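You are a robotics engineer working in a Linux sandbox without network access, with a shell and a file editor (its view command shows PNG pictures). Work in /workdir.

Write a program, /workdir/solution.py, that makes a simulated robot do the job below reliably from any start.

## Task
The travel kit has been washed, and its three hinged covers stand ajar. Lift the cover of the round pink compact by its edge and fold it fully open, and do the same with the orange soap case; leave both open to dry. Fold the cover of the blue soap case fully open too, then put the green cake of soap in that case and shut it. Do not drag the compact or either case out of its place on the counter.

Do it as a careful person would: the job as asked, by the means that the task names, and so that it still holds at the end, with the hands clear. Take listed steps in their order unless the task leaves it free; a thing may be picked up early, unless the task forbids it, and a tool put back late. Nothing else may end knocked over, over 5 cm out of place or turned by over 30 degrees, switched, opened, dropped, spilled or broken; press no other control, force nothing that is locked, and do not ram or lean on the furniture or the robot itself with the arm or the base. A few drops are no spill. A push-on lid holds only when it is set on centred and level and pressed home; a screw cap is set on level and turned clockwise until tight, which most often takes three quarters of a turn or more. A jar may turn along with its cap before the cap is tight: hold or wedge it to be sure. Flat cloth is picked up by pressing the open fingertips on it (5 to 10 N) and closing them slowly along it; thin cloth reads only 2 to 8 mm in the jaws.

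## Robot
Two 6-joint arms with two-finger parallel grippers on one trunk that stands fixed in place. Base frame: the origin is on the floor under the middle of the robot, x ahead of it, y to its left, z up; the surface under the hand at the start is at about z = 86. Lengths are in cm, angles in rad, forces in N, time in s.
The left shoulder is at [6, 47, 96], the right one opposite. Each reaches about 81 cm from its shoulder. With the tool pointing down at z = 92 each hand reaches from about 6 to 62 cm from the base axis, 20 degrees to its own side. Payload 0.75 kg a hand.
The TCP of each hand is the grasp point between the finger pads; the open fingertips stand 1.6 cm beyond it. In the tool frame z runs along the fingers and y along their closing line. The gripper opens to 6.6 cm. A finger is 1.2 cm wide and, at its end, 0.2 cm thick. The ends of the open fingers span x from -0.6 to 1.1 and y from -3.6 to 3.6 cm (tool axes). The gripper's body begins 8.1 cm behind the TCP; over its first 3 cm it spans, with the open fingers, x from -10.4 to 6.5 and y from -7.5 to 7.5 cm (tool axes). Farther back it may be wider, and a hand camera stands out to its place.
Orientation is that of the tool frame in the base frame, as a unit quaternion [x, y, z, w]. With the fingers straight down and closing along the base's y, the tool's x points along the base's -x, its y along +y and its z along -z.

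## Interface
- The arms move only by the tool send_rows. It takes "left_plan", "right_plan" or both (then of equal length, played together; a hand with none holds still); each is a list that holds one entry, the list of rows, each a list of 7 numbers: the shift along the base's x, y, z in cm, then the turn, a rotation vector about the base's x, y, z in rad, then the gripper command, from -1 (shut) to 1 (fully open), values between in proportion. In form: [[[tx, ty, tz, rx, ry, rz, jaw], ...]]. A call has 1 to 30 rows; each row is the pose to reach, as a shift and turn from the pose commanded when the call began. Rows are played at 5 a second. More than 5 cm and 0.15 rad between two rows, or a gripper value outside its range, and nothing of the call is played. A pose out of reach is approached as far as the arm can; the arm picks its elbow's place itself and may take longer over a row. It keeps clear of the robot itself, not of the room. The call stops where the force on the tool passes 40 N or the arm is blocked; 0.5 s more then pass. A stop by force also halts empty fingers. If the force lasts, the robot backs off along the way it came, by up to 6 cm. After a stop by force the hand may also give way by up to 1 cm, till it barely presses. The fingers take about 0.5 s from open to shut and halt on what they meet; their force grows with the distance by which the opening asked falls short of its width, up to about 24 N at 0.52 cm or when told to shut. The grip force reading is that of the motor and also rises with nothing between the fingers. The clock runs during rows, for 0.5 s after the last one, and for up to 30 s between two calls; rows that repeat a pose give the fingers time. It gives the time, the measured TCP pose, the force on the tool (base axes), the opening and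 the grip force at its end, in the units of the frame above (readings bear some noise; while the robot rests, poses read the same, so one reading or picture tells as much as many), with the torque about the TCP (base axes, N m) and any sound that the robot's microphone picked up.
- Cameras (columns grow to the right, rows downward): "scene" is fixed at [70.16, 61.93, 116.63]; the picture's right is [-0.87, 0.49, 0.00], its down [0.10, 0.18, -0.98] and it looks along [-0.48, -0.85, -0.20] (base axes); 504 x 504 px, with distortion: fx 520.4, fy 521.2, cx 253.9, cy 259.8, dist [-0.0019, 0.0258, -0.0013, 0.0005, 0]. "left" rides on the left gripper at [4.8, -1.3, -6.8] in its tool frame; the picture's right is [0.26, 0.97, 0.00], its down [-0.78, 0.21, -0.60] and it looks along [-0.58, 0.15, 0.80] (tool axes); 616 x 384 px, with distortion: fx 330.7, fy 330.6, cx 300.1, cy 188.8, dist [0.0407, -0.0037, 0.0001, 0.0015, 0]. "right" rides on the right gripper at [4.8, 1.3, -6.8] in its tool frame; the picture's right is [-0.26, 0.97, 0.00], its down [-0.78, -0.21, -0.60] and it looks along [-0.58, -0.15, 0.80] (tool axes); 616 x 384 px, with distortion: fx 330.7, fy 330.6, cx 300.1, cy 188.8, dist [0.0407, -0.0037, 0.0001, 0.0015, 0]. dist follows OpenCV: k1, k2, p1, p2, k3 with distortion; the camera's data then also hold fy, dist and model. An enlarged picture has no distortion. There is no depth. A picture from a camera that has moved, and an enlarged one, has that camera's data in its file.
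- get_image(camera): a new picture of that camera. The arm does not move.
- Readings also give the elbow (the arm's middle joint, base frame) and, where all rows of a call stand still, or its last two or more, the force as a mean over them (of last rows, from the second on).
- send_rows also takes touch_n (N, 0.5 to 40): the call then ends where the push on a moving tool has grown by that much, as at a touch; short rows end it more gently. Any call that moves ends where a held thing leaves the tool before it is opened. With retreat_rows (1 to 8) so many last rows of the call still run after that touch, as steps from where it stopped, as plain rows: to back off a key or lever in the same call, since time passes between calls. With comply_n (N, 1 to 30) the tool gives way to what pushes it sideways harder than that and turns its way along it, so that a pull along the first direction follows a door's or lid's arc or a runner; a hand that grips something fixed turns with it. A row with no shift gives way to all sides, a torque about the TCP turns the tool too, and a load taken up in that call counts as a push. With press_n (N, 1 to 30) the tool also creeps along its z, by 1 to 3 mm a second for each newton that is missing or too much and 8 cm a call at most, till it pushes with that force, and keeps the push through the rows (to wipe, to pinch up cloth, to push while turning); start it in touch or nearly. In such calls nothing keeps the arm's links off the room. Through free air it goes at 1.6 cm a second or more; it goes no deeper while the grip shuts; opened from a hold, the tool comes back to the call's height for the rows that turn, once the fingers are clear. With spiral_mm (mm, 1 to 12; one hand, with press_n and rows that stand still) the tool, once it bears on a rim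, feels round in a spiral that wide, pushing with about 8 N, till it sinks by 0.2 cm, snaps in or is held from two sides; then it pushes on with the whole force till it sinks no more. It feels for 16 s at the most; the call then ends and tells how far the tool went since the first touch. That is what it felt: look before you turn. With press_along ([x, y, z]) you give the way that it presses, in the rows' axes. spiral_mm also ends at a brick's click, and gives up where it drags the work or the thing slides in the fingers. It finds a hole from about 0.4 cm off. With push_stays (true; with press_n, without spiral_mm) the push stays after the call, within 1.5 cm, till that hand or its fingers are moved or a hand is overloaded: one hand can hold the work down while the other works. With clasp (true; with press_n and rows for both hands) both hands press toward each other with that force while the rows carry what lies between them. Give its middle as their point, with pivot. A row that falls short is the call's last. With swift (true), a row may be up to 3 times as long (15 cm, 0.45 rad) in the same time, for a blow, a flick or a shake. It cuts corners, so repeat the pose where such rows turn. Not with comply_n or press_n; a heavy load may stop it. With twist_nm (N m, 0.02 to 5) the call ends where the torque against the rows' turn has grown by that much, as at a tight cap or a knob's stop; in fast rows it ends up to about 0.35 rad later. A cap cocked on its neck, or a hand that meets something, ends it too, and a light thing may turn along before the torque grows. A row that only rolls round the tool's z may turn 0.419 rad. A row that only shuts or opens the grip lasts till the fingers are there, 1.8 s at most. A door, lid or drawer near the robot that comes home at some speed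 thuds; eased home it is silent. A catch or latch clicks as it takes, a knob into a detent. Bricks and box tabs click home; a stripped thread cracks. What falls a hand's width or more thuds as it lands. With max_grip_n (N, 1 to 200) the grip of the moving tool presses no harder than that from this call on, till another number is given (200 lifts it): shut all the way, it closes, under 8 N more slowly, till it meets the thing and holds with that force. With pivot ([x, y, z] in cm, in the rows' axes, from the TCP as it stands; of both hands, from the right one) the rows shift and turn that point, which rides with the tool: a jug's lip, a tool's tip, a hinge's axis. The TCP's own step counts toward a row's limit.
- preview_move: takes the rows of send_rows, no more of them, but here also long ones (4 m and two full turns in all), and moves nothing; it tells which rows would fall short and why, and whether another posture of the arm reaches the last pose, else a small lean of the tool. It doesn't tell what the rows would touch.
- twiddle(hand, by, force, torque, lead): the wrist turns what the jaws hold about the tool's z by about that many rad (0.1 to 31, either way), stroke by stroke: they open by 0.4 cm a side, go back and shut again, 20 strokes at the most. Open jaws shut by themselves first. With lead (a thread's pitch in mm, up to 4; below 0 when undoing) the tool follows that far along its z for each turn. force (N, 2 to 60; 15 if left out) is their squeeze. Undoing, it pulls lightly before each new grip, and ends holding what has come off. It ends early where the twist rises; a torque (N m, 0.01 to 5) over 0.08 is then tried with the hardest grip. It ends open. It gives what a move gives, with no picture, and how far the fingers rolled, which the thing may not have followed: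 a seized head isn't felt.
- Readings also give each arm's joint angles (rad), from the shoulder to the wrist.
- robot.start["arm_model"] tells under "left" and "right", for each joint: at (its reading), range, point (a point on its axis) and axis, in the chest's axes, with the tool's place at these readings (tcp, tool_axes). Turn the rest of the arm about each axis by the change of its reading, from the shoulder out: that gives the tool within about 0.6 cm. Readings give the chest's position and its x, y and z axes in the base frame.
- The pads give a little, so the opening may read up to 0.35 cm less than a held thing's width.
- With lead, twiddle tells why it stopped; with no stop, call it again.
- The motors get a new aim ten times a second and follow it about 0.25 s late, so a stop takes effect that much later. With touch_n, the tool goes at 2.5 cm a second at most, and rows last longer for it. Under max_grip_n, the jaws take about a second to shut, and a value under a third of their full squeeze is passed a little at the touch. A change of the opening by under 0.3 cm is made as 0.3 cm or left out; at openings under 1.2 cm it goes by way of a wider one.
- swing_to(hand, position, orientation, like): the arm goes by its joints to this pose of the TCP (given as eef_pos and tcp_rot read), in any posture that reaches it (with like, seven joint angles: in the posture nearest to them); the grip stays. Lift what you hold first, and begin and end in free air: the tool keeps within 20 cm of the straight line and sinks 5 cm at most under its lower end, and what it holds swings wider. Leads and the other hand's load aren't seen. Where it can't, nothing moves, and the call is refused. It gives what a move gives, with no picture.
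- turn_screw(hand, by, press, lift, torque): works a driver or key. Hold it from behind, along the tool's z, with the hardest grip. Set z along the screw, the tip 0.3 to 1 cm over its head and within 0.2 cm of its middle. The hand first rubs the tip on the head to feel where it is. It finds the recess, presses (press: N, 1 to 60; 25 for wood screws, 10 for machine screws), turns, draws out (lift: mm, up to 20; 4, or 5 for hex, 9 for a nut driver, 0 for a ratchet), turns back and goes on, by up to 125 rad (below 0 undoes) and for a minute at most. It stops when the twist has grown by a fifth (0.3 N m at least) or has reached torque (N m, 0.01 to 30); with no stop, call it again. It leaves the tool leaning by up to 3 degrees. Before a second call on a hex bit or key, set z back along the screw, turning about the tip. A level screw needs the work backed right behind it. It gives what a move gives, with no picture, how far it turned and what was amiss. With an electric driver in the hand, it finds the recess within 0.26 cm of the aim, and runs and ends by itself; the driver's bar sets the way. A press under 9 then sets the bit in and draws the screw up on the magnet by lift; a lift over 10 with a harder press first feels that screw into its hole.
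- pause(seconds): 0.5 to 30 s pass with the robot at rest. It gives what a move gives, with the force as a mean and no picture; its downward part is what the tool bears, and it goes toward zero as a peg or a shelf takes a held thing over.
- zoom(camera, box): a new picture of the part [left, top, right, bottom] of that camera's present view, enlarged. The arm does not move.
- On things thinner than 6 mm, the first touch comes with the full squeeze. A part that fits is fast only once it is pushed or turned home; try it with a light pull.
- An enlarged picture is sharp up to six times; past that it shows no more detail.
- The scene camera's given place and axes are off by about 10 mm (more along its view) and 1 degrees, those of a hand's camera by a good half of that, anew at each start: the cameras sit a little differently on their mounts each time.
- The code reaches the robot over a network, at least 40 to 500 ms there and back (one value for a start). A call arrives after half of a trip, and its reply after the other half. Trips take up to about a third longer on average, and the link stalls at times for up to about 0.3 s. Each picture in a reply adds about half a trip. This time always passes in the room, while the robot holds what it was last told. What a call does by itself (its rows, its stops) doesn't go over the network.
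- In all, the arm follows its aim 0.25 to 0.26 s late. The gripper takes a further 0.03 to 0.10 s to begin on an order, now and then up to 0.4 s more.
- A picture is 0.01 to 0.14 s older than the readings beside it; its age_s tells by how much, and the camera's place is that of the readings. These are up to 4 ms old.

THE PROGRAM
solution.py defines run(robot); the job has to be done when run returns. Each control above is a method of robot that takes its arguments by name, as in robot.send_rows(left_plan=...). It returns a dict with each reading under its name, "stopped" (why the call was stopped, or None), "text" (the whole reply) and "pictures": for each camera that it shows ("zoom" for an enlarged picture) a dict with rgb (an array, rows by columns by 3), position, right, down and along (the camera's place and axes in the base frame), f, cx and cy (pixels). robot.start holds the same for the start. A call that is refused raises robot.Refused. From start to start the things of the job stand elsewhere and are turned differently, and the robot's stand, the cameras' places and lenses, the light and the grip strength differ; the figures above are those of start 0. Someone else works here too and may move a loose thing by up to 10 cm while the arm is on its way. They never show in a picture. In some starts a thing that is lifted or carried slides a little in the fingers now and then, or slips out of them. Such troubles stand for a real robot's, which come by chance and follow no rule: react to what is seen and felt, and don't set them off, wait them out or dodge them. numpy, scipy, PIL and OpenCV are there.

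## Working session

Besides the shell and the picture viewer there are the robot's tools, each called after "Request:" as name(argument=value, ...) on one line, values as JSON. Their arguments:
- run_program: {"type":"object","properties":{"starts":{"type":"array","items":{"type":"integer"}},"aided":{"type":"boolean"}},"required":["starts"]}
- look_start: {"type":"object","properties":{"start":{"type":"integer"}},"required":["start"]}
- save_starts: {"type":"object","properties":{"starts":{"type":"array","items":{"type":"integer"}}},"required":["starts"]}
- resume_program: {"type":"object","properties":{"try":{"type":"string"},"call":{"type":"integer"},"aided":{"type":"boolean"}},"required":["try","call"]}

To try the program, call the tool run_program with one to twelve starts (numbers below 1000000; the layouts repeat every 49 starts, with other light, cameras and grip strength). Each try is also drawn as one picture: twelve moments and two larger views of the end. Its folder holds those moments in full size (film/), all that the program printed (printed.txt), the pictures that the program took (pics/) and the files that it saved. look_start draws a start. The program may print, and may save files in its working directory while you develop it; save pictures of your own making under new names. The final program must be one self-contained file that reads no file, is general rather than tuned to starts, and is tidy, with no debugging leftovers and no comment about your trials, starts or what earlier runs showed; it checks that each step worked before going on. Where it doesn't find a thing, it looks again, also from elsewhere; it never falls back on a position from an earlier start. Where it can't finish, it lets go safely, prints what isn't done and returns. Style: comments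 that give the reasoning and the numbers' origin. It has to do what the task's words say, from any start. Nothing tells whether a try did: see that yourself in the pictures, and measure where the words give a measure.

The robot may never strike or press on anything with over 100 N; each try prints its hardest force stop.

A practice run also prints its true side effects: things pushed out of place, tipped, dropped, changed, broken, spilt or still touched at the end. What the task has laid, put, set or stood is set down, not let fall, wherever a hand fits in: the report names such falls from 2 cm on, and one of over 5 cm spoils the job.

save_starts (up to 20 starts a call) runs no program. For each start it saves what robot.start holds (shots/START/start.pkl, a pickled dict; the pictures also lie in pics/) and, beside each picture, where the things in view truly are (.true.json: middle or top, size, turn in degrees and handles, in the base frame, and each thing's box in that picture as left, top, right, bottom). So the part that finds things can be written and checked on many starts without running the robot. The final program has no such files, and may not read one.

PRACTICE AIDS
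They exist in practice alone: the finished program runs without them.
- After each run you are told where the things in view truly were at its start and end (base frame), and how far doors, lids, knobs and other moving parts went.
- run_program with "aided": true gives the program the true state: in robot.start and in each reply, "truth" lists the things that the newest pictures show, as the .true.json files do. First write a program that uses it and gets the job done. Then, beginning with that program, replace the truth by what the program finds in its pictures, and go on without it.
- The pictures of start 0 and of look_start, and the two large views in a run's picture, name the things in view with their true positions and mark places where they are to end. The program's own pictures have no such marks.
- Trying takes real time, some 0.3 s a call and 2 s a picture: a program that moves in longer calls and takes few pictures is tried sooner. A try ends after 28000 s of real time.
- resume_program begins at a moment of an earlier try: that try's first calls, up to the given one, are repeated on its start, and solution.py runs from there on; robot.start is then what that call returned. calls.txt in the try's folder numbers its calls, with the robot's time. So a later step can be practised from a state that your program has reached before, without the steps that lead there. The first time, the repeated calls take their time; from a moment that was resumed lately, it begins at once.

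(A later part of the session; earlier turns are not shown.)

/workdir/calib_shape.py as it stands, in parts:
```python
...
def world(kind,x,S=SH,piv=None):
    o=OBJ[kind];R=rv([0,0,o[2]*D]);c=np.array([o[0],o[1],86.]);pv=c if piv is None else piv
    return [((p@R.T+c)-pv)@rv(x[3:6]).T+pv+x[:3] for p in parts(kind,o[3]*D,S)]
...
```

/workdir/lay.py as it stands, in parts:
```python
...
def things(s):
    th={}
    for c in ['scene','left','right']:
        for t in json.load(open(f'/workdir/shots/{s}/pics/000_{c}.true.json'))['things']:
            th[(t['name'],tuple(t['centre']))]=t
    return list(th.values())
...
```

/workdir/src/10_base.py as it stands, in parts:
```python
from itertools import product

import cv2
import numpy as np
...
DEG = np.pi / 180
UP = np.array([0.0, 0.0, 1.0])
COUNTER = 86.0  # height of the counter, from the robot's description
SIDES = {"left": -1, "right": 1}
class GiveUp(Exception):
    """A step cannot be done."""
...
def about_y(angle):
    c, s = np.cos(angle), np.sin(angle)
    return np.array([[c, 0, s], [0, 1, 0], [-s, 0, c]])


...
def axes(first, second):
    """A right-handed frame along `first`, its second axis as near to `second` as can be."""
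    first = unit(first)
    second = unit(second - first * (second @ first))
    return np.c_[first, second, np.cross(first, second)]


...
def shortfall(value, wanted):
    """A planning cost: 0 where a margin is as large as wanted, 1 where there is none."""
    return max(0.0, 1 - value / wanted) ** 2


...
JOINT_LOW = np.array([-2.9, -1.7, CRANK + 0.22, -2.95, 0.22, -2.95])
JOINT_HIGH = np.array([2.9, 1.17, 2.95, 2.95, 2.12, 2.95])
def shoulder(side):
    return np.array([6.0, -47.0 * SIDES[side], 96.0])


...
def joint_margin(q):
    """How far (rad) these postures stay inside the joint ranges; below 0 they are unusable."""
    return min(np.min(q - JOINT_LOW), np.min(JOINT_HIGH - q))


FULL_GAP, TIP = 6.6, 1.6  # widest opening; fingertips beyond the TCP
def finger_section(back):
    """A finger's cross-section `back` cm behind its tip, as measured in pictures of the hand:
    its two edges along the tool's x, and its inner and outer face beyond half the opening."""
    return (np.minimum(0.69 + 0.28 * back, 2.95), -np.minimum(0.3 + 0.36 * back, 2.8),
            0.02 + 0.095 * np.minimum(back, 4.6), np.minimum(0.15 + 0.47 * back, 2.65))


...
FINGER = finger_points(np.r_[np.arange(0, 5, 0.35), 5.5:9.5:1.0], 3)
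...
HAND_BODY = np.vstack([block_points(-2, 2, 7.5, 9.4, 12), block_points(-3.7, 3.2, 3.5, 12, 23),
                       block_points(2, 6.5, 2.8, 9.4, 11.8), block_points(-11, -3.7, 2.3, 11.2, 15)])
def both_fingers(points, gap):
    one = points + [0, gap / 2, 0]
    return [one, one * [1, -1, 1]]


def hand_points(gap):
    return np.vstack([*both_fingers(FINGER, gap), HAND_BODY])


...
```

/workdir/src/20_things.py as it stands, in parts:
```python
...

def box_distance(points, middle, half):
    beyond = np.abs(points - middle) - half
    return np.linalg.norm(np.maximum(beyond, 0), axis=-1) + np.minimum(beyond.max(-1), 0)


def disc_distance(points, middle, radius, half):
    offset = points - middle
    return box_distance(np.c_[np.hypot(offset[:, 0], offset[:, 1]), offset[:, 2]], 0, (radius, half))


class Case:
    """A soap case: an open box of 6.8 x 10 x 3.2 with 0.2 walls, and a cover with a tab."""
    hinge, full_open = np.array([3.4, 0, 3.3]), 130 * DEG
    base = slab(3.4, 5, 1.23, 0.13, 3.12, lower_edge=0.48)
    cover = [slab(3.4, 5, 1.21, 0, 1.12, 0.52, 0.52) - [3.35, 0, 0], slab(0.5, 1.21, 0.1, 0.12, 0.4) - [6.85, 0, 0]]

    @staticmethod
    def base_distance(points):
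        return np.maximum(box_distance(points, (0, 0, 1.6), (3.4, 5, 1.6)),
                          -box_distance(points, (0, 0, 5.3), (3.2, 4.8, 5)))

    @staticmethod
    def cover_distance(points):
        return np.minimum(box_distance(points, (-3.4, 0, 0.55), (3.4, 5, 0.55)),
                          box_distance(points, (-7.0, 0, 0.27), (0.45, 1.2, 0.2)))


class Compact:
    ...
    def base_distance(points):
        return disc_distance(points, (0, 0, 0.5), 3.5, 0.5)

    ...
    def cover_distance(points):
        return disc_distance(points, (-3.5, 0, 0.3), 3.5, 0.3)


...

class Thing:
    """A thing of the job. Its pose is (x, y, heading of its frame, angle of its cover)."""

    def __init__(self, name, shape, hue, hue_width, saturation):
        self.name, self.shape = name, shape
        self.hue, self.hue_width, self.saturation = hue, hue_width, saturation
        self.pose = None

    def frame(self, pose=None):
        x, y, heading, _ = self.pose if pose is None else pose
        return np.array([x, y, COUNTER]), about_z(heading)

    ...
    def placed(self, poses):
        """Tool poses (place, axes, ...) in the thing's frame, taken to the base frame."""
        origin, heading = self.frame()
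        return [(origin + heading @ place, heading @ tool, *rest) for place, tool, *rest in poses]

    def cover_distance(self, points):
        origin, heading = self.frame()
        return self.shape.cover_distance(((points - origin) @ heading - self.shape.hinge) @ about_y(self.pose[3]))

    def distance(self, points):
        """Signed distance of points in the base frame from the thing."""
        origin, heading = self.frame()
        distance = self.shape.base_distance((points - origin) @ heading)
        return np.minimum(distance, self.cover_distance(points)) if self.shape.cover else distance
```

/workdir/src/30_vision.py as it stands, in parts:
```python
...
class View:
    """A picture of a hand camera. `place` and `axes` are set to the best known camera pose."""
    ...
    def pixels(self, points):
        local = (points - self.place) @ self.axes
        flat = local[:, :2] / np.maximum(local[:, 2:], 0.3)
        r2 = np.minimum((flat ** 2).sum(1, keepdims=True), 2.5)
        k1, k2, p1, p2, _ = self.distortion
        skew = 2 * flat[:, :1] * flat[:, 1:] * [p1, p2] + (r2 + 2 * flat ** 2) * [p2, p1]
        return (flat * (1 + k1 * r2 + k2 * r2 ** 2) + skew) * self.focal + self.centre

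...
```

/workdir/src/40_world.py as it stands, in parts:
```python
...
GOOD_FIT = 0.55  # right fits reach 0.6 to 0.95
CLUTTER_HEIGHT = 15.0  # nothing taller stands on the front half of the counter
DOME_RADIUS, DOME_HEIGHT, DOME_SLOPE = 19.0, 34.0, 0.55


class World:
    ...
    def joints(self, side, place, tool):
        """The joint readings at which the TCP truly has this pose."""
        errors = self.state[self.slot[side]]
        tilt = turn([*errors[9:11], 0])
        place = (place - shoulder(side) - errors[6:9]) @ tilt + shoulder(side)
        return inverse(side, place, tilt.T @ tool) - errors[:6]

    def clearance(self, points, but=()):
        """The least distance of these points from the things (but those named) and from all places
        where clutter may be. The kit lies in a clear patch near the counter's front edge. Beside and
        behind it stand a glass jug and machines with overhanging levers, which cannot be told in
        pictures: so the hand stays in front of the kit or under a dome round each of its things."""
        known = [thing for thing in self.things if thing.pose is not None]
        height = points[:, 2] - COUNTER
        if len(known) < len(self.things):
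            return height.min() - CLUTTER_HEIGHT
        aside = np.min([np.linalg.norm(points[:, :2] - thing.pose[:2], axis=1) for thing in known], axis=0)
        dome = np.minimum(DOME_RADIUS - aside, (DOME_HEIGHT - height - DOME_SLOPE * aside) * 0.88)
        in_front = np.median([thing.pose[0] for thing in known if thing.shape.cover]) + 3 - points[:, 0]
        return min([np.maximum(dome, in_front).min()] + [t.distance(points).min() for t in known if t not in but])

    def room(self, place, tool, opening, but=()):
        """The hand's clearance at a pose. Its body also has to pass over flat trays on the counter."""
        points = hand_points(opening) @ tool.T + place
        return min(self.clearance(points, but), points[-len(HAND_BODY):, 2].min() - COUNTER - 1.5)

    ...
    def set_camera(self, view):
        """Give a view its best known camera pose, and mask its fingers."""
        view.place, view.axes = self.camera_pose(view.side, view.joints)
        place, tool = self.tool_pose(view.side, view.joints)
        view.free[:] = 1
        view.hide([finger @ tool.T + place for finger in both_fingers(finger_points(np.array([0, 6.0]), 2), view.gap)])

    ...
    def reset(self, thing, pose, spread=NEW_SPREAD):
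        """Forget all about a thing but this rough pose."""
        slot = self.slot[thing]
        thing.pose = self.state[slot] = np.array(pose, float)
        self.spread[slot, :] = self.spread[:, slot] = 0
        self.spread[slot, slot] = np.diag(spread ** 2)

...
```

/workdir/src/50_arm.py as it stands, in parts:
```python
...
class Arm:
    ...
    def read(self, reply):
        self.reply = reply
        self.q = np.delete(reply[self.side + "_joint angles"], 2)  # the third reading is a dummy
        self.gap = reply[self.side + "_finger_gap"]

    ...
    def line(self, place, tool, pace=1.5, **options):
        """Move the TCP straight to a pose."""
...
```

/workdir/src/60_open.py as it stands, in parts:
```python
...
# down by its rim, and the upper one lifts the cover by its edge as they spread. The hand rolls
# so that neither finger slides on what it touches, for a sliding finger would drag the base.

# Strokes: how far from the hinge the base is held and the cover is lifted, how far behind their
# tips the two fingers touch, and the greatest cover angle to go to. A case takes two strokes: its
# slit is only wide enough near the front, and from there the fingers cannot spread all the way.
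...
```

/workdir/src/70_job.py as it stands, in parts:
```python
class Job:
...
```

```bash
cd /workdir && python3 - <<'E'
p='src/20_things.py';s=open(p).read()
i=s.index('def box_distance');j=s.index('class Case:')
s=s[:i]+'''def box_distance(points, middle, half):
    beyond = np.abs(points - middle) - half
    return np.linalg.norm(np.maximum(beyond, 0), axis=-1) + np.minimum(beyond.max(-1), 0)


def slab_distance(points, middle, half, radius):
    """Signed distance from a block whose upright edges are rounded."""
    offset = points - middle
    aside = box_distance(offset[:, :2], 0, np.array(half[:2]) - radius)
    return box_distance(np.c_[np.maximum(aside, 0), offset[:, 2]], 0, (radius, half[2]))


'''+s[j:]
s=s.replace('''        return np.maximum(box_distance(points, (0, 0, 1.6), (3.4, 5, 1.6)),
                          -box_distance(points, (0, 0, 5.3), (3.2, 4.8, 5)))''','''        return np.maximum(slab_distance(points, (0, 0, 1.6), (3.4, 5, 1.6), 1.2),
                          -slab_distance(points, (0, 0, 5.3), (3.2, 4.8, 5), 1.0))''')
s=s.replace("np.minimum(box_distance(points, (-3.4, 0, 0.55), (3.4, 5, 0.55)),","np.minimum(slab_distance(points, (-3.4, 0, 0.55), (3.4, 5, 0.55), 1.2),")
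s=s.replace("disc_distance(points, (0, 0, 0.5), 3.5, 0.5)","slab_distance(points, (0, 0, 0.5), (3.5, 3.5, 0.5), 3.5)")
s=s.replace("disc_distance(points, (-3.5, 0, 0.3), 3.5, 0.3)","slab_distance(points, (-3.5, 0, 0.3), (3.5, 3.5, 0.3), 3.5)")
s=s.replace('''    def cover_distance(self, points):
        origin, heading = self.frame()
        return self.shape.cover_distance(((points - origin) @ heading - self.shape.hinge) @ about_y(self.pose[3]))

    def distance(self, points):
        """Signed distance of points in the base frame from the thing."""
        origin, heading = self.frame()
        distance = self.shape.base_distance((points - origin) @ heading)
        return np.minimum(distance, self.cover_distance(points)) if self.shape.cover else distance
''','''    def distance(self, points):
        """Signed distance of points in the base frame from the thing."""
        origin, heading = self.frame()
        local = (points - origin) @ heading
        distance = self.shape.base_distance(local)
        if self.shape.cover:
            distance = np.minimum(distance, from_cover(self.shape, local, self.pose[3]))
        return distance
''')
s=s.replace('''class Thing:''','''def from_cover(shape, points, angle):
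    """Signed distance of points in a thing's frame from its cover at this angle."""
    return shape.cover_distance((points - shape.hinge) @ about_y(angle))


class Thing:''')
open(p,'w').write(s)

p='src/40_world.py';s=open(p).read()
i=s.index('    def clearance(');j=s.index('    def room(')
s=s[:i]+'''    def clearance(self, points, but=()):
        """The least distance of these points from the things (but those named) and from where
        clutter may be. Glass and dark levers do not show well in pictures, so the hand keeps to
        the kind of room that this counter leaves: see the figures above."""
        x, y, height = (points - COUNTER * UP).T
        if any(thing.pose is None for thing in self.things):
            return height.min() - TALL_CLUTTER
        middles = np.array([thing.pose[:2] for thing in self.things if thing.shape.cover])
        (_, rightmost), (hindmost, leftmost) = middles.min(0), middles.max(0)
        behind = x - hindmost
        below = np.max([np.median(middles[:, 0]) + 3 - x,
                        BARE_RADIUS - np.linalg.norm(points[:, None, :2] - middles, axis=2).min(1),
                        np.minimum(np.minimum(y - rightmost, leftmost - y) + BESIDE_KIT, height - LOW_CLUTTER),
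                        height - TALL_CLUTTER], axis=0)
        above = np.maximum(-2 - behind, np.minimum(HEADROOM - height - behind / 2, BEHIND_KIT - behind))
        return min([below.min(), above.min()] + [t.distance(points).min() for t in self.things if t not in but])

'''+s[j:]
s=s.replace('''CLUTTER_HEIGHT = 15.0  # nothing taller stands on the front half of the counter
DOME_RADIUS, DOME_HEIGHT, DOME_SLOPE = 19.0, 34.0, 0.55
''','''
# The counter is bare in front of the kit and, but for flat trays, close round each of its covers.
# A little farther out stand cups and spools, still farther a jug. Behind the kit is a row of
# machines, whose levers overhang it.
BARE_RADIUS, BESIDE_KIT, BEHIND_KIT = 15.0, 17.0, 14.0
FLAT_CLUTTER, LOW_CLUTTER, TALL_CLUTTER, HEADROOM = 1.0, 6.0, 14.5, 30.0
''')
s=s.replace("points[-len(HAND_BODY):, 2].min() - COUNTER - 1.5)","points[-len(HAND_BODY):, 2].min() - COUNTER - FLAT_CLUTTER)")
open(p,'w').write(s)

p='src/60_open.py';s=open(p).read()
i=s.index('# Strokes:')
s=s[:i]+'''class Stroke(NamedTuple):
    """One spreading of the fingers, on the +y side of a thing's frame."""
    held: tuple  # where the lower finger presses on the base
    lifted: tuple  # where the upper finger meets the cover's edge, from the hinge in the cover's frame
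    backs: tuple  # how far behind their tips the two fingers touch
    across: float  # where the upper finger touches: 0.5 in its middle, 1 at its edge nearest the hinge
    until: float  # the greatest cover angle (degrees)
    bearings: range  # from where the hand may come (degrees): 0 is the front, 90 the side


# A case takes two strokes: its slit is only wide enough at the front corner, and from there the
# fingers cannot spread all the way. The figures come from the shapes: the shut fingers pass the
# slit with 3 mm to spare, and the gripper's wide rail stays as high over the counter as can be.
STROKES = {Case: [Stroke((-3.0, 4.4, 3.2), (-6.55, 4.55, 0), (1.05, 2.85), 0.55, 66, range(20, 95, 6)),
                  Stroke((-1.9, 4.8, 3.2), (-4.3, 5, 0), (1.4, 3.4), 1, 180, range(26, 125, 6)),
                  Stroke((-2.1, 4.8, 3.2), (-4.7, 5, 0), (1.2, 4.2), 1, 180, range(26, 125, 6))],
           Compact: [Stroke((-1.2, 2.5, 1.0), (-4.0, 3.45, 0), (0, 2.5), 1, 180, range(26, 100, 6))]}
APPROACH = 4.5  # the fingers go in and out along their own axis by this far
OVERSHOOT = 10 * DEG  # past the hinge's stop: 2 mm of error at the fingers amount to about that


def spread_poses(shape, stroke, flank, upper, bearing):
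    """Poses (place, tool axes, opening, cover angle) of a stroke in the thing's frame. `flank` is
    the side (+-y) that it works on and `upper` the finger (+-y) that lifts."""
    held, lifted = np.array([stroke.held, stroke.lifted]) * [1, flank, 1]
    toward = np.array([-np.cos(bearing), flank * np.sin(bearing), 0.8])  # the hand lies as near this way as it can

    def edge(angle):
        return shape.hinge + about_y(angle) @ lifted

    def contact(finger, back, across, opening):
        high, low, _, outer = finger_section(back)
        return np.array([(high + low) / 2 + (high - low) * (across - 0.5) * upper * flank,
                         finger * (opening / 2 + outer), TIP - back])

    def lower(opening):
        return contact(-upper, stroke.backs[0], 1, opening)

    def span(opening):
        return contact(upper, stroke.backs[1], stroke.across, opening) - lower(opening)

    angles = np.arange(10, 170, 2) * DEG
    chords = [np.linalg.norm(edge(angle) - held) for angle in angles]

    def pose(opening):
        angle = np.interp(np.linalg.norm(span(opening)), chords, angles)
        tool = axes(edge(angle) - held, toward) @ axes(span(opening), -UP).T
        place = held - tool @ lower(opening)
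        # Where the finger's side or tip gets to the cover first, the cover is farther on.
        finger = both_fingers(FINGER, opening)[upper < 0] @ tool.T + place
        while from_cover(shape, finger, angle).min() < -0.05:
            angle += 2 * DEG
        return place, tool, opening, angle

    # The gripper cannot step by under 0.3 cm, nor stop between shut and 1.2 cm.
    poses = [pose(0.0)]
    for opening in np.linspace(1.3, FULL_GAP, 15):
        if poses[-1][3] < min(stroke.until * DEG, shape.full_open + OVERSHOOT):
            poses.append(pose(opening))
    return poses


def backed_off(pose, distance):
    place, tool, *rest = pose
    return (place - distance * tool[:, 2], tool, *rest)


def opening_choices(thing):
    """Strokes whose shut fingers fit under the cover as it stands, each with the slit to spare."""
    for stroke in STROKES[thing.shape]:
        if stroke.until * DEG > thing.pose[3] + 15 * DEG:
            for flank, upper, bearing in product((1, -1), (1, -1), stroke.bearings):
                poses = spread_poses(thing.shape, stroke, flank, upper, bearing * DEG)
                place, tool = poses[0][:2]
                slit = from_cover(thing.shape, np.vstack(both_fingers(FINGER, 0)) @ tool.T + place, thing.pose[3]).min()
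                if slit > 0.15 and poses[0][3] < thing.pose[3]:
                    yield poses, slit, (STROKES[thing.shape].index(stroke), flank, upper, bearing)


def plan_opening(world, arms, thing):
    """The arm, lookout and poses that open a cover further with the most room to spare."""
    plans = []
    for stroke, slit, info in opening_choices(thing):
        poses = thing.placed([backed_off(stroke[0], APPROACH), *stroke, backed_off(stroke[-1], APPROACH)])
        for arm in arms:
            postures = np.array([arm.joints(place, tool) for place, tool, _, _ in poses])
            margin, jerk = joint_margin(postures), np.abs(np.diff(postures[1:-1], axis=0)).max()
            if margin < 0 or jerk > 0.8:
                continue
            room = min(world.room(*pose[:3], but=[thing]) for pose in poses[:3] + poses[4:-2:2] + poses[-2:])
            if room > 0:
                cost = 3 * shortfall(room, SAFE_ROOM) + shortfall(margin, 0.25) + shortfall(slit, 0.6) + 0.1 * (info[3] * DEG - 1.1) ** 2
                plans.append((cost, arm, postures[0], stroke, info + (room, slit, margin, jerk)))
    complete = []
    for cost, arm, entry, stroke, info in sorted(plans, key=lambda plan: plan[0])[:10]:
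        extra, lookout = arm.lookout(thing, entry)
        if lookout is not None:
            complete.append((cost + extra, arm, lookout, stroke, info + (extra,)))
    if not complete:
        raise GiveUp(f"no hand can get at the cover of {thing.name} {len(plans)}")
    return min(complete, key=lambda plan: plan[0])[1:]
'''
s=s.replace("slides on what it touches, for a sliding finger would drag the base.\n\nclass","slides on what it touches, for a sliding finger would drag the base.\n\n\nclass")
open(p,'w').write(s)
p='src/10_base.py';s=open(p).read()
s=s.replace("from itertools import product\n","from itertools import product\nfrom typing import NamedTuple\n")
open(p,'w').write(s)
E
cat > tplan.py <<'E'
import pickle,sys,time,glob
exec(''.join(open(f).read() for f in sorted(glob.glob('src/*.py'))))
import functools; spread_poses=functools.cache(spread_poses)
np.set_printoptions(precision=2,suppress=True,linewidth=200)
L=pickle.load(open('layouts.pkl','rb'))
class R: start=pickle.load(open('shots/0/start.pkl','rb'))
for s in [int(a) for a in sys.argv[1:]]:
    J=Job(R);W=J.world;o=L[s];line='%2d'%s
    for k,a in(('compact',50),('orange',29.8),('blue',29.8),('soap',0)): W.reset(getattr(W,k),[*o[k][:2],(o[k][2]+90)*DEG,a*DEG])
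    for th in W.things[:3]:
        while th.pose[3]<th.shape.full_open:
            try: arm,lk,st,info=plan_opening(W,J.arms,th)
            except GiveUp as e:
                line+=' | %s FAIL at %.0f %s'%(th.name[4],th.pose[3]/DEG,str(e)[-3:])
                th.pose[3]=66*DEG if th.pose[3]<0.6 else th.shape.full_open;continue
            line+=' | %s%d%+d%+d b%d'%(arm.side[0],*info[:4])+(' r%.1f'%info[4])*int(info[4]<2)+(' s%.2f'%info[5])*int(info[5]<0.3)+(' m%.2f'%info[6])*int(info[6]<0.12)+(' j%.1f'%info[7])*int(info[7]>0.5)+(' x%.1f'%info[8])*int(info[8]>0.15);th.pose[3]=min(st[-1][3],th.shape.full_open)
    print(line,flush=True)
E
(time python3 tplan.py $(seq 0 24) > v/a.txt) 2>&1 | grep real & python3 tplan.py $(seq 25 48) > v/b.txt; wait; cat v/a.txt v/b.txt
```

```text
real	1m49.308s
 0 | r0+1-1 b38 r1.1 s0.19 | l0-1+1 b32 | l2+1+1 b62 | r0+1+1 b44 | l1+1+1 b80 r0.1
 1 | p FAIL at 50 t 3 | l0-1+1 b32 | l1+1-1 b62 | l0-1-1 b38 | r1-1-1 b62
 2 | l0+1+1 b56 | l0-1+1 b32 | l1+1-1 b62 | b FAIL at 30 e 0 | l2-1-1 b38 r1.6 x0.4
 3 | p FAIL at 50 t 3 | l0-1+1 b32 | l2+1+1 b62 | r0+1+1 b44 r0.9 x0.3 | r2+1+1 b56
 4 | p FAIL at 50 t 3 | r0-1-1 b32 | r2-1-1 b50 | r0+1+1 b32 | r2+1-1 b68
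 5 | p FAIL at 50 t 3 | l0-1+1 b32 | l1+1-1 b62 | r0-1-1 b32 | r1-1-1 b50 r1.5
 6 | p FAIL at 50 t 3 | l0-1+1 b26 | l1+1+1 b62 | r0-1-1 b32 | r1-1-1 b74
 7 | p FAIL at 50 t 3 | l0-1+1 b32 | l1+1-1 b62 | l0+1+1 b32 | l1+1+1 b32
 8 | p FAIL at 50 t 3 | l0-1+1 b32 | l1+1-1 b62 | r0+1+1 b56 r2.0 | r1+1+1 b50 r1.9
 9 | r0+1-1 b44 r1.9 s0.29 | l0+1-1 b32 | l2+1+1 b26 | r0-1-1 b44 | r1-1-1 b38
10 | r0+1-1 b38 r1.7 s0.19 | r0-1-1 b32 | l2+1+1 b62 | r0-1-1 b32 | r1-1-1 b26
11 | r0+1-1 b38 r1.1 s0.19 x0.2 | l0-1+1 b32 | l2+1-1 b68 | r0-1+1 b50 r1.4 | b FAIL at 68 e 0
12 | p FAIL at 50 t 3 | l0-1+1 b32 | l1+1-1 b62 | r0-1+1 b26 r1.2 | l1+1+1 b32
13 | p FAIL at 50 t 3 | l0-1+1 b32 | l2+1+1 b62 | l0-1+1 b32 | r2-1-1 b62
14 | l0+1+1 b50 r0.9 s0.27 m0.10 | l0+1-1 b32 | r2-1-1 b56 | b FAIL at 30 e 0 | l2-1-1 b62 r0.2
15 | l0+1+1 b56 | l0-1+1 b32 | l1+1-1 b62 | b FAIL at 30 e 0 | l2-1-1 b56 r0.6
16 | p FAIL at 50 t 7 | l0+1-1 b32 | r2-1-1 b50 | r0-1-1 b50 | r1-1-1 b56
17 | p FAIL at 50 t 3 | l0-1+1 b32 | l1+1+1 b50 | r0+1+1 b86 r0.8 | r1+1+1 b68
18 | l0+1+1 b44 r0.6 s0.17 | l0-1+1 b32 | l1+1-1 b62 | b FAIL at 30 e 0 | l2-1-1 b44 r1.3 x0.2
19 | p FAIL at 50 t 6 | l0-1+1 b32 | l1+1-1 b62 | l0+1-1 b32 | l1+1+1 b26
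20 | p FAIL at 50 t 3 | l0-1+1 b32 | l1+1+1 b62 | b FAIL at 30 e 0 | l2-1-1 b56 r1.0
21 | p FAIL at 50 t 3 | l0-1+1 b32 | l1+1-1 b62 | b FAIL at 30 e 0 | b FAIL at 66 e 2
22 | r0-1-1 b44 r0.8 s0.17 | l0-1+1 b32 | l1+1-1 b62 | b FAIL at 30 e 0 | b FAIL at 66 e 1
23 | p FAIL at 50 t 2 | l0-1+1 b32 | l1+1-1 b62 | l0+1-1 b32 | l2+1+1 b26 r1.7
24 | l0+1+1 b50 r1.0 s0.27 m0.09 x0.3 | l0-1+1 b32 | l2+1+1 b62 | r0-1-1 b62 r1.9 | r1-1-1 b62
25 | r0-1-1 b44 r0.8 s0.17 | l0-1+1 b32 | l1+1-1 b62 | b FAIL at 30 e 0 | l2-1-1 b38 r1.6 x0.2
26 | r0-1-1 b44 r0.8 s0.17 | l0-1+1 b32 | l1+1-1 b62 | b FAIL at 30 e 0 | l2-1-1 b44 r1.9
27 | p FAIL at 50 t 1 | l0-1+1 b26 | l2+1+1 b26 | l0+1-1 b26 | l2+1+1 b62
28 | p FAIL at 50 t 3 | l0-1+1 b32 | l1+1-1 b62 | b FAIL at 30 e 0 | r2+1+1 b86 r0.3 m0.02
29 | p FAIL at 50 t 3 | l0-1+1 b32 | l2+1+1 b62 | l0+1-1 b56 r0.6 | b FAIL at 68 e 0
30 | r0+1-1 b38 r1.6 s0.19 | l0+1-1 b32 | r2-1+1 b44 | r0-1-1 b80 r0.8 | r1-1-1 b80
31 | p FAIL at 50 t 3 | l0-1+1 b32 | l1+1-1 b62 | r0+1-1 b32 | l1+1+1 b56
32 | l0+1+1 b62 r0.8 x0.4 | l0+1-1 b56 r1.9 | l2+1+1 b26 | l0-1+1 b80 r0.7 | l2-1-1 b26 r1.9
33 | p FAIL at 50 t 3 | l0-1+1 b32 | l2+1+1 b62 | b FAIL at 30 e 0 | b FAIL at 66 e 1
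34 | l0+1+1 b62 | l0-1+1 b32 | l1+1-1 b62 | l0+1+1 b50 | l1+1+1 b50
35 | r0+1-1 b38 r0.3 s0.19 | l0+1-1 b32 | r2-1+1 b44 | r0-1-1 b50 | r1-1-1 b50
36 | p FAIL at 50 t 3 | l0-1+1 b32 | l2+1-1 b62 | r0-1-1 b86 r0.8 | r2-1-1 b68
37 | l0+1+1 b50 r1.3 s0.27 | l0+1-1 b32 | r2-1-1 b50 | r0+1+1 b56 r1.0 | r1+1+1 b50 r1.6
38 | p FAIL at 50 t 3 | l0-1+1 b32 | l1+1-1 b62 | b FAIL at 30 e 0 | r2+1+1 b68 r1.8
39 | p FAIL at 50 t 3 | l0-1+1 b32 | r2-1+1 b56 | b FAIL at 30 e 0 | b FAIL at 66 e 0
40 | p FAIL at 50 t 3 | l0-1+1 b32 | l1+1-1 b62 | r0+1+1 b74 r0.3 j0.6 | r2+1+1 b62
41 | p FAIL at 50 t 3 | l0-1+1 b32 | r2-1-1 b62 | r0+1-1 b62 r1.7 m0.08 j0.5 | r2+1-1 b50
42 | r0+1-1 b38 r0.7 s0.19 | l0-1+1 b32 | l2+1+1 b62 | b FAIL at 30 e 0 | r2-1-1 b116 r0.1
43 | l0+1+1 b56 | l0-1+1 b32 | l1+1-1 b62 | r0+1+1 b86 r0.3 x0.3 | r2+1+1 b92 r2.0
44 | l0+1+1 b56 r1.6 m0.02 | l0+1-1 b32 | r2-1-1 b56 | r0-1-1 b50 | r2-1-1 b38
45 | r0-1-1 b44 r0.8 s0.17 | l0-1+1 b32 | l2+1+1 b62 | r0-1+1 b20 s0.26 m0.03 | r1-1+1 b44 r0.9
46 | l0+1+1 b56 | l0-1+1 b32 | l1+1-1 b62 | r0+1+1 b26 s0.25 | l1+1+1 b32
47 | p FAIL at 50 t 3 | l0-1+1 b32 | l1+1-1 b62 | b FAIL at 30 e 0 | l2-1+1 b116 r0.5
48 | p FAIL at 50 t 3 | l0-1+1 b32 | l1+1-1 b62 | b FAIL at 30 e 0 | r2+1+1 b104 r0.7 m0.07
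```

```bash
cd /workdir && cat > twhy.py <<'E'
import pickle,sys,time,glob
exec(''.join(open(f).read() for f in sorted(glob.glob('src/*.py'))))
import functools; spread_poses=functools.cache(spread_poses)
L=pickle.load(open('layouts.pkl','rb'))
class R: start=pickle.load(open('shots/0/start.pkl','rb'))
key,ang=sys.argv[1],float(sys.argv[2])
for s in map(int,sys.argv[3:]):
    J=Job(R);W=J.world;o=L[s]
    for k,a in(('compact',125),('orange',130 if key=='blue' else 30),('blue',30),('soap',0)): W.reset(getattr(W,k),[*o[k][:2],(o[k][2]+90)*DEG,(ang if k==key else a)*DEG])
    th=getattr(W,key);res=[]
    for st,slit,info in opening_choices(th):
        st=th.placed([backed_off(st[0],4.5),*st,backed_off(st[-1],4.5)])
        for arm in J.arms:
            Q=np.array([arm.joints(p,t) for p,t,_,_ in st]);m=np.minimum(Q-JOINT_LOW,JOINT_HIGH-Q).min(0)
            if m.min()<-0.2: continue
            P=np.vstack([hand_points(g)@t.T+p for p,t,g,_ in st[::2]+st[-1:]]);low=min((HAND_BODY@t.T+p)[:,2].min() for p,t,g,_ in st)-86
            res.append((m.min(),arm.side[0],*info,int(m.argmin()),round(W.clearance(P,W.things),1),low,[round(float(t.distance(P).min()),1) for t in W.things if t is not th]))
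    res.sort(key=lambda r:-min(r[0],0.15,r[7]/10,r[8]/10,min(r[9])/10))
    print(s,'L%.0f R%.0f'%tuple(np.linalg.norm(th.pose[:2]-shoulder(x)[:2]) for x in SIDES),*['| %.2f %s%d%+d%+d b%d j%d zone %.1f low %.1f %s'%r for r in res[:3]])
E
python3 twhy.py compact 50 1 3 4 5 16 27; python3 twhy.py blue 30 2 14 15 18 20 21 22 25 26 28 33 38 39 42 47 48;  python3 twhy.py blue 68 11 21 22 29 33 39
```

```text
1 L78 R56 | 0.35 r0-1-1 b44 j4 zone 0.8 low 4.9 [27.9, 14.2, 4.7] | 0.37 r0-1-1 b50 j4 zone 0.4 low 4.4 [28.7, 14.1, 4.9] | 0.41 r0-1-1 b56 j4 zone 0.1 low 4.0 [29.5, 14.1, 5.1]
3 L74 R50 | 0.22 r0-1-1 b44 j4 zone 0.8 low 4.9 [27.9, 15.1, 15.1] | 0.26 r0-1-1 b50 j4 zone 0.4 low 4.4 [28.7, 15.0, 15.2] | 0.31 r0-1-1 b56 j4 zone 0.1 low 4.0 [29.5, 15.0, 15.2]
4 L87 R42 | 0.31 r0-1-1 b44 j5 zone 0.8 low 4.9 [27.9, 14.9, 12.3] | 0.20 r0-1-1 b50 j5 zone 0.4 low 4.4 [28.7, 14.8, 12.8] | 0.09 r0-1-1 b56 j5 zone 0.1 low 4.0 [29.5, 14.8, 13.0]
5 L72 R51 | 0.20 r0-1-1 b44 j4 zone 0.8 low 4.9 [27.9, 11.9, 16.3] | 0.23 r0-1-1 b50 j4 zone 0.4 low 4.4 [28.7, 11.8, 16.9] | 0.27 r0-1-1 b56 j4 zone 0.1 low 4.0 [29.5, 11.8, 17.5]
16 L73 R40 | 0.09 l0+1+1 b62 j1 zone 3.2 low 3.6 [11.7, 1.3, 1.6] | 0.12 l0+1+1 b68 j1 zone 3.1 low 3.1 [10.9, 0.8, 1.5] | 0.14 r0-1-1 b44 j4 zone 0.8 low 4.9 [27.9, 15.8, 10.5]
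27 L64 R58 | 0.33 l0+1-1 b38 j4 zone 1.6 low 4.9 [11.2, 0.5, 8.6] | 0.20 r0-1-1 b44 j4 zone 0.3 low 4.9 [27.9, 12.6, 14.9] | 0.27 l0+1-1 b44 j4 zone 2.1 low 4.1 [10.9, 0.0, 8.5]
2 L64 R83 | -0.05 l0-1-1 b20 j2 zone -0.8 low 3.9 [12.0, 7.1, 17.3] | 0.02 l0-1+1 b20 j2 zone -1.0 low 3.8 [12.0, 3.4, 17.5] | 0.21 l0-1-1 b26 j1 zone -1.0 low 3.8 [12.0, 6.6, 17.4]
14 L65 R54 | 0.22 l0-1+1 b50 j1 zone -1.8 low 3.1 [11.9, 5.3, 13.9] | 0.25 l0-1+1 b56 j5 zone -1.8 low 2.9 [11.9, 4.3, 14.0] | 0.29 l0-1-1 b56 j1 zone -1.8 low 3.0 [11.9, 7.4, 13.9]
15 L60 R80 | 0.16 l0-1-1 b50 j1 zone -1.7 low 3.2 [17.4, 8.5, 18.8] | 0.17 l0-1+1 b50 j1 zone -1.8 low 3.1 [17.7, 6.1, 19.6] | 0.25 l0-1+1 b56 j1 zone -1.8 low 2.9 [17.8, 5.1, 19.7]
18 L63 R80 | 0.23 l0-1+1 b80 j4 zone -0.3 low 1.9 [11.3, -0.3, 14.4] | 0.12 l0-1+1 b86 j4 zone -0.1 low 1.6 [11.4, -0.5, 13.2] | 0.01 l0-1+1 b92 j4 zone 0.4 low 1.3 [11.4, -0.5, 11.9]
20 L72 R61 | 0.34 l0-1-1 b68 j4 zone -0.4 low 2.6 [11.4, -0.3, 10.4] | 0.10 l0-1-1 b80 j4 zone 0.5 low 2.1 [11.4, -0.4, 10.7] | 0.03 l0-1+1 b80 j5 zone 0.8 low 1.9 [11.5, -0.5, 10.5]
21 L59 R73 | 0.29 l0-1+1 b20 j1 zone -1.0 low 3.8 [23.1, 2.6, 19.5] | 0.34 l0-1-1 b26 j1 zone -1.0 low 3.8 [23.1, 2.6, 19.5] | 0.35 l0-1+1 b26 j1 zone -1.2 low 3.7 [23.0, 2.6, 19.5]
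22 L63 R79 | -0.02 l0-1-1 b74 j2 zone -2.4 low 2.3 [11.4, 8.7, 10.0] | 0.03 l0-1+1 b74 j1 zone -2.6 low 2.2 [11.3, 4.9, 10.1] | 0.14 l0-1+1 b80 j1 zone -2.7 low 1.9 [11.4, 3.9, 10.2]
25 L68 R70 | 0.05 l0-1+1 b92 j4 zone -0.2 low 1.3 [13.5, -0.4, 1.4] | 0.03 l0-1-1 b92 j5 zone -0.3 low 1.5 [13.3, -0.5, 6.2] | 0.26 l0-1-1 b20 j1 zone -0.8 low 3.9 [12.0, 5.5, 11.2]
26 L70 R74 | 0.24 l0-1+1 b92 j4 zone 1.7 low 1.3 [11.3, -0.3, 7.7] | 0.03 l0-1-1 b50 j4 zone -0.3 low 3.2 [13.7, 0.5, 16.4] | 0.14 l0-1-1 b44 j4 zone -0.4 low 3.4 [13.6, 0.1, 16.9]
28 L65 R69 | 0.08 l0-1+1 b80 j1 zone -2.7 low 1.9 [16.5, -0.2, 10.3] | 0.22 l0-1+1 b92 j1 zone -2.7 low 1.3 [16.5, -0.5, 10.6] | 0.06 l0-1-1 b80 j1 zone -2.7 low 2.1 [16.5, 2.6, 10.1]
33 L75 R64 | 0.28 r0+1-1 b74 j1 zone -0.4 low 2.2 [-0.3, 20.6, 15.7] | 0.27 r0+1+1 b74 j1 zone -0.7 low 2.3 [-0.3, 20.6, 18.3] | 0.22 r0+1-1 b68 j1 zone -0.7 low 2.4 [-0.1, 20.6, 16.9]
38 L61 R63 | 0.19 r0+1-1 b92 j4 zone 2.2 low 1.3 [-0.1, 16.0, 8.6] | 0.30 r0+1+1 b86 j4 zone 2.3 low 1.8 [-0.2, 16.0, 13.3] | 0.19 r0+1+1 b92 j4 zone 2.3 low 1.5 [-0.2, 16.0, 12.6]
39 L67 R53 | 0.54 r0+1-1 b86 j1 zone -0.8 low 1.6 [-0.2, 20.4, 15.1] | 0.51 r0+1-1 b80 j1 zone -1.4 low 1.9 [-0.1, 20.4, 16.4] | 0.56 r0+1-1 b92 j1 zone -1.4 low 1.3 [-0.3, 20.4, 13.8]
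42 L69 R64 | 0.02 l0-1+1 b38 j5 zone 2.0 low 3.4 [15.6, -0.5, 6.9] | 0.00 l0-1+1 b62 j4 zone 2.9 low 2.7 [16.5, -0.5, 3.3] | 0.10 l0-1+1 b68 j4 zone 3.2 low 2.4 [16.7, -0.5, 2.3]
47 L62 R73 | 0.31 l0-1+1 b92 j4 zone 5.6 low 1.3 [17.2, -0.4, 10.5] | 0.02 l0-1+1 b74 j4 zone 5.3 low 2.2 [17.9, -0.5, 14.3] | 0.11 l0-1+1 b80 j4 zone 5.4 low 1.9 [18.0, -0.5, 13.0]
48 L64 R77
11 L58 R63 | 0.55 l1+1+1 b26 j4 zone 3.6 low 7.0 [22.5, -0.5, 9.5] | 0.44 l1+1+1 b32 j4 zone 4.3 low 6.7 [23.6, -0.5, 9.8] | 0.33 l1+1+1 b38 j4 zone 3.2 low 6.4 [24.6, -0.5, 10.1]
21 L59 R73 | 0.55 l1-1-1 b32 j1 zone 0.5 low 6.7 [21.1, 0.6, 17.0] | 0.57 l2-1-1 b32 j1 zone 0.3 low 7.9 [21.1, 0.6, 17.0] | 0.50 l1-1-1 b26 j1 zone -0.1 low 7.0 [21.1, 0.9, 16.9]
22 L63 R79 | 0.24 l2-1-1 b62 j1 zone 0.2 low 5.9 [9.2, 4.4, 5.9] | 0.13 l1-1-1 b62 j1 zone 0.0 low 5.1 [9.5, 4.7, 5.7] | 0.04 l2-1+1 b56 j5 zone -0.0 low 4.8 [9.0, 1.6, 5.9]
29 L62 R68 | 0.27 l1+1+1 b26 j1 zone 5.2 low 7.0 [14.3, -0.4, 6.9] | 0.33 l1+1+1 b32 j1 zone 5.7 low 6.7 [14.9, -0.4, 6.8] | 0.39 l1+1+1 b38 j1 zone 5.9 low 6.4 [15.6, -0.4, 6.7]
33 L75 R64 | 0.20 r1+1+1 b50 j1 zone 0.4 low 5.8 [0.1, 17.7, 14.2] | 0.28 r2+1+1 b50 j1 zone 0.1 low 6.9 [0.1, 17.6, 14.1] | 0.27 r1+1+1 b56 j1 zone 0.8 low 5.4 [-0.0, 17.7, 14.1]
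39 L67 R53 | 0.24 l1-1-1 b62 j1 zone 0.0 low 5.1 [9.3, 2.8, 13.1] | 0.47 r1+1-1 b68 j5 zone 0.1 low 3.5 [-0.1, 19.2, 11.4] | 0.33 l2-1-1 b68 j1 zone -0.1 low 5.6 [9.0, 2.4, 13.3]
```

```bash
cd /workdir && cat > top.py <<'E'
import pickle,sys,glob,json
exec(''.join(open(f).read() for f in sorted(glob.glob('src/*.py'))))
d=sys.argv[1];LOG,V=pickle.load(open(d+'/log.pkl','rb'))
files=[f for f in sorted(glob.glob(d+'/pics/*.png')) if '/000_' not in f]
W=World();W.state=V[-1]['state'];out=[]
for k in map(int,sys.argv[2:]):
    rgb=cv2.imread(files[k])[...,::-1];v=View({**V[k]['pic'],'rgb':rgb},V[k]['side'],6.6);W.set_camera(v)
    xs=np.arange(95,35,-0.15);ys=np.arange(50,-60,-0.15)
    X,Y=np.meshgrid(xs,ys,indexing='ij');P=np.c_[X.ravel(),Y.ravel(),np.full(X.size,86.)]
    u=v.pixels(P).reshape(*X.shape,2).astype(np.float32)
    im=cv2.remap(np.ascontiguousarray(rgb[...,::-1]),u[...,0],u[...,1],cv2.INTER_LINEAR)
    for x in range(40,95,10): r=int((95-x)/.15);cv2.line(im,(0,r),(im.shape[1],r),(0,255,255),1);cv2.putText(im,str(x),(2,r-2),0,0.45,(0,0,255),1)
    for y in range(-50,50,10): c=int((50-y)/.15);cv2.line(im,(c,0),(c,im.shape[0]),(0,255,255),1);cv2.putText(im,str(y),(c+2,im.shape[0]-4),0,0.45,(0,0,255),1)
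    out.append(im);print(k,v.place.round(1))
cv2.imwrite('v/m.png',np.vstack([np.hstack(out[i:i+2]) for i in range(0,len(out),2)]))
E
python3 top.py runs/010_start0 0 2 3 5
```

```text
0 [ 20.4  26.3 124.5]
2 [ 20.7   8.  116.6]
3 [ 22.4 -27.3 123.6]
5 [ 22.1  -8.3 115.6]
```

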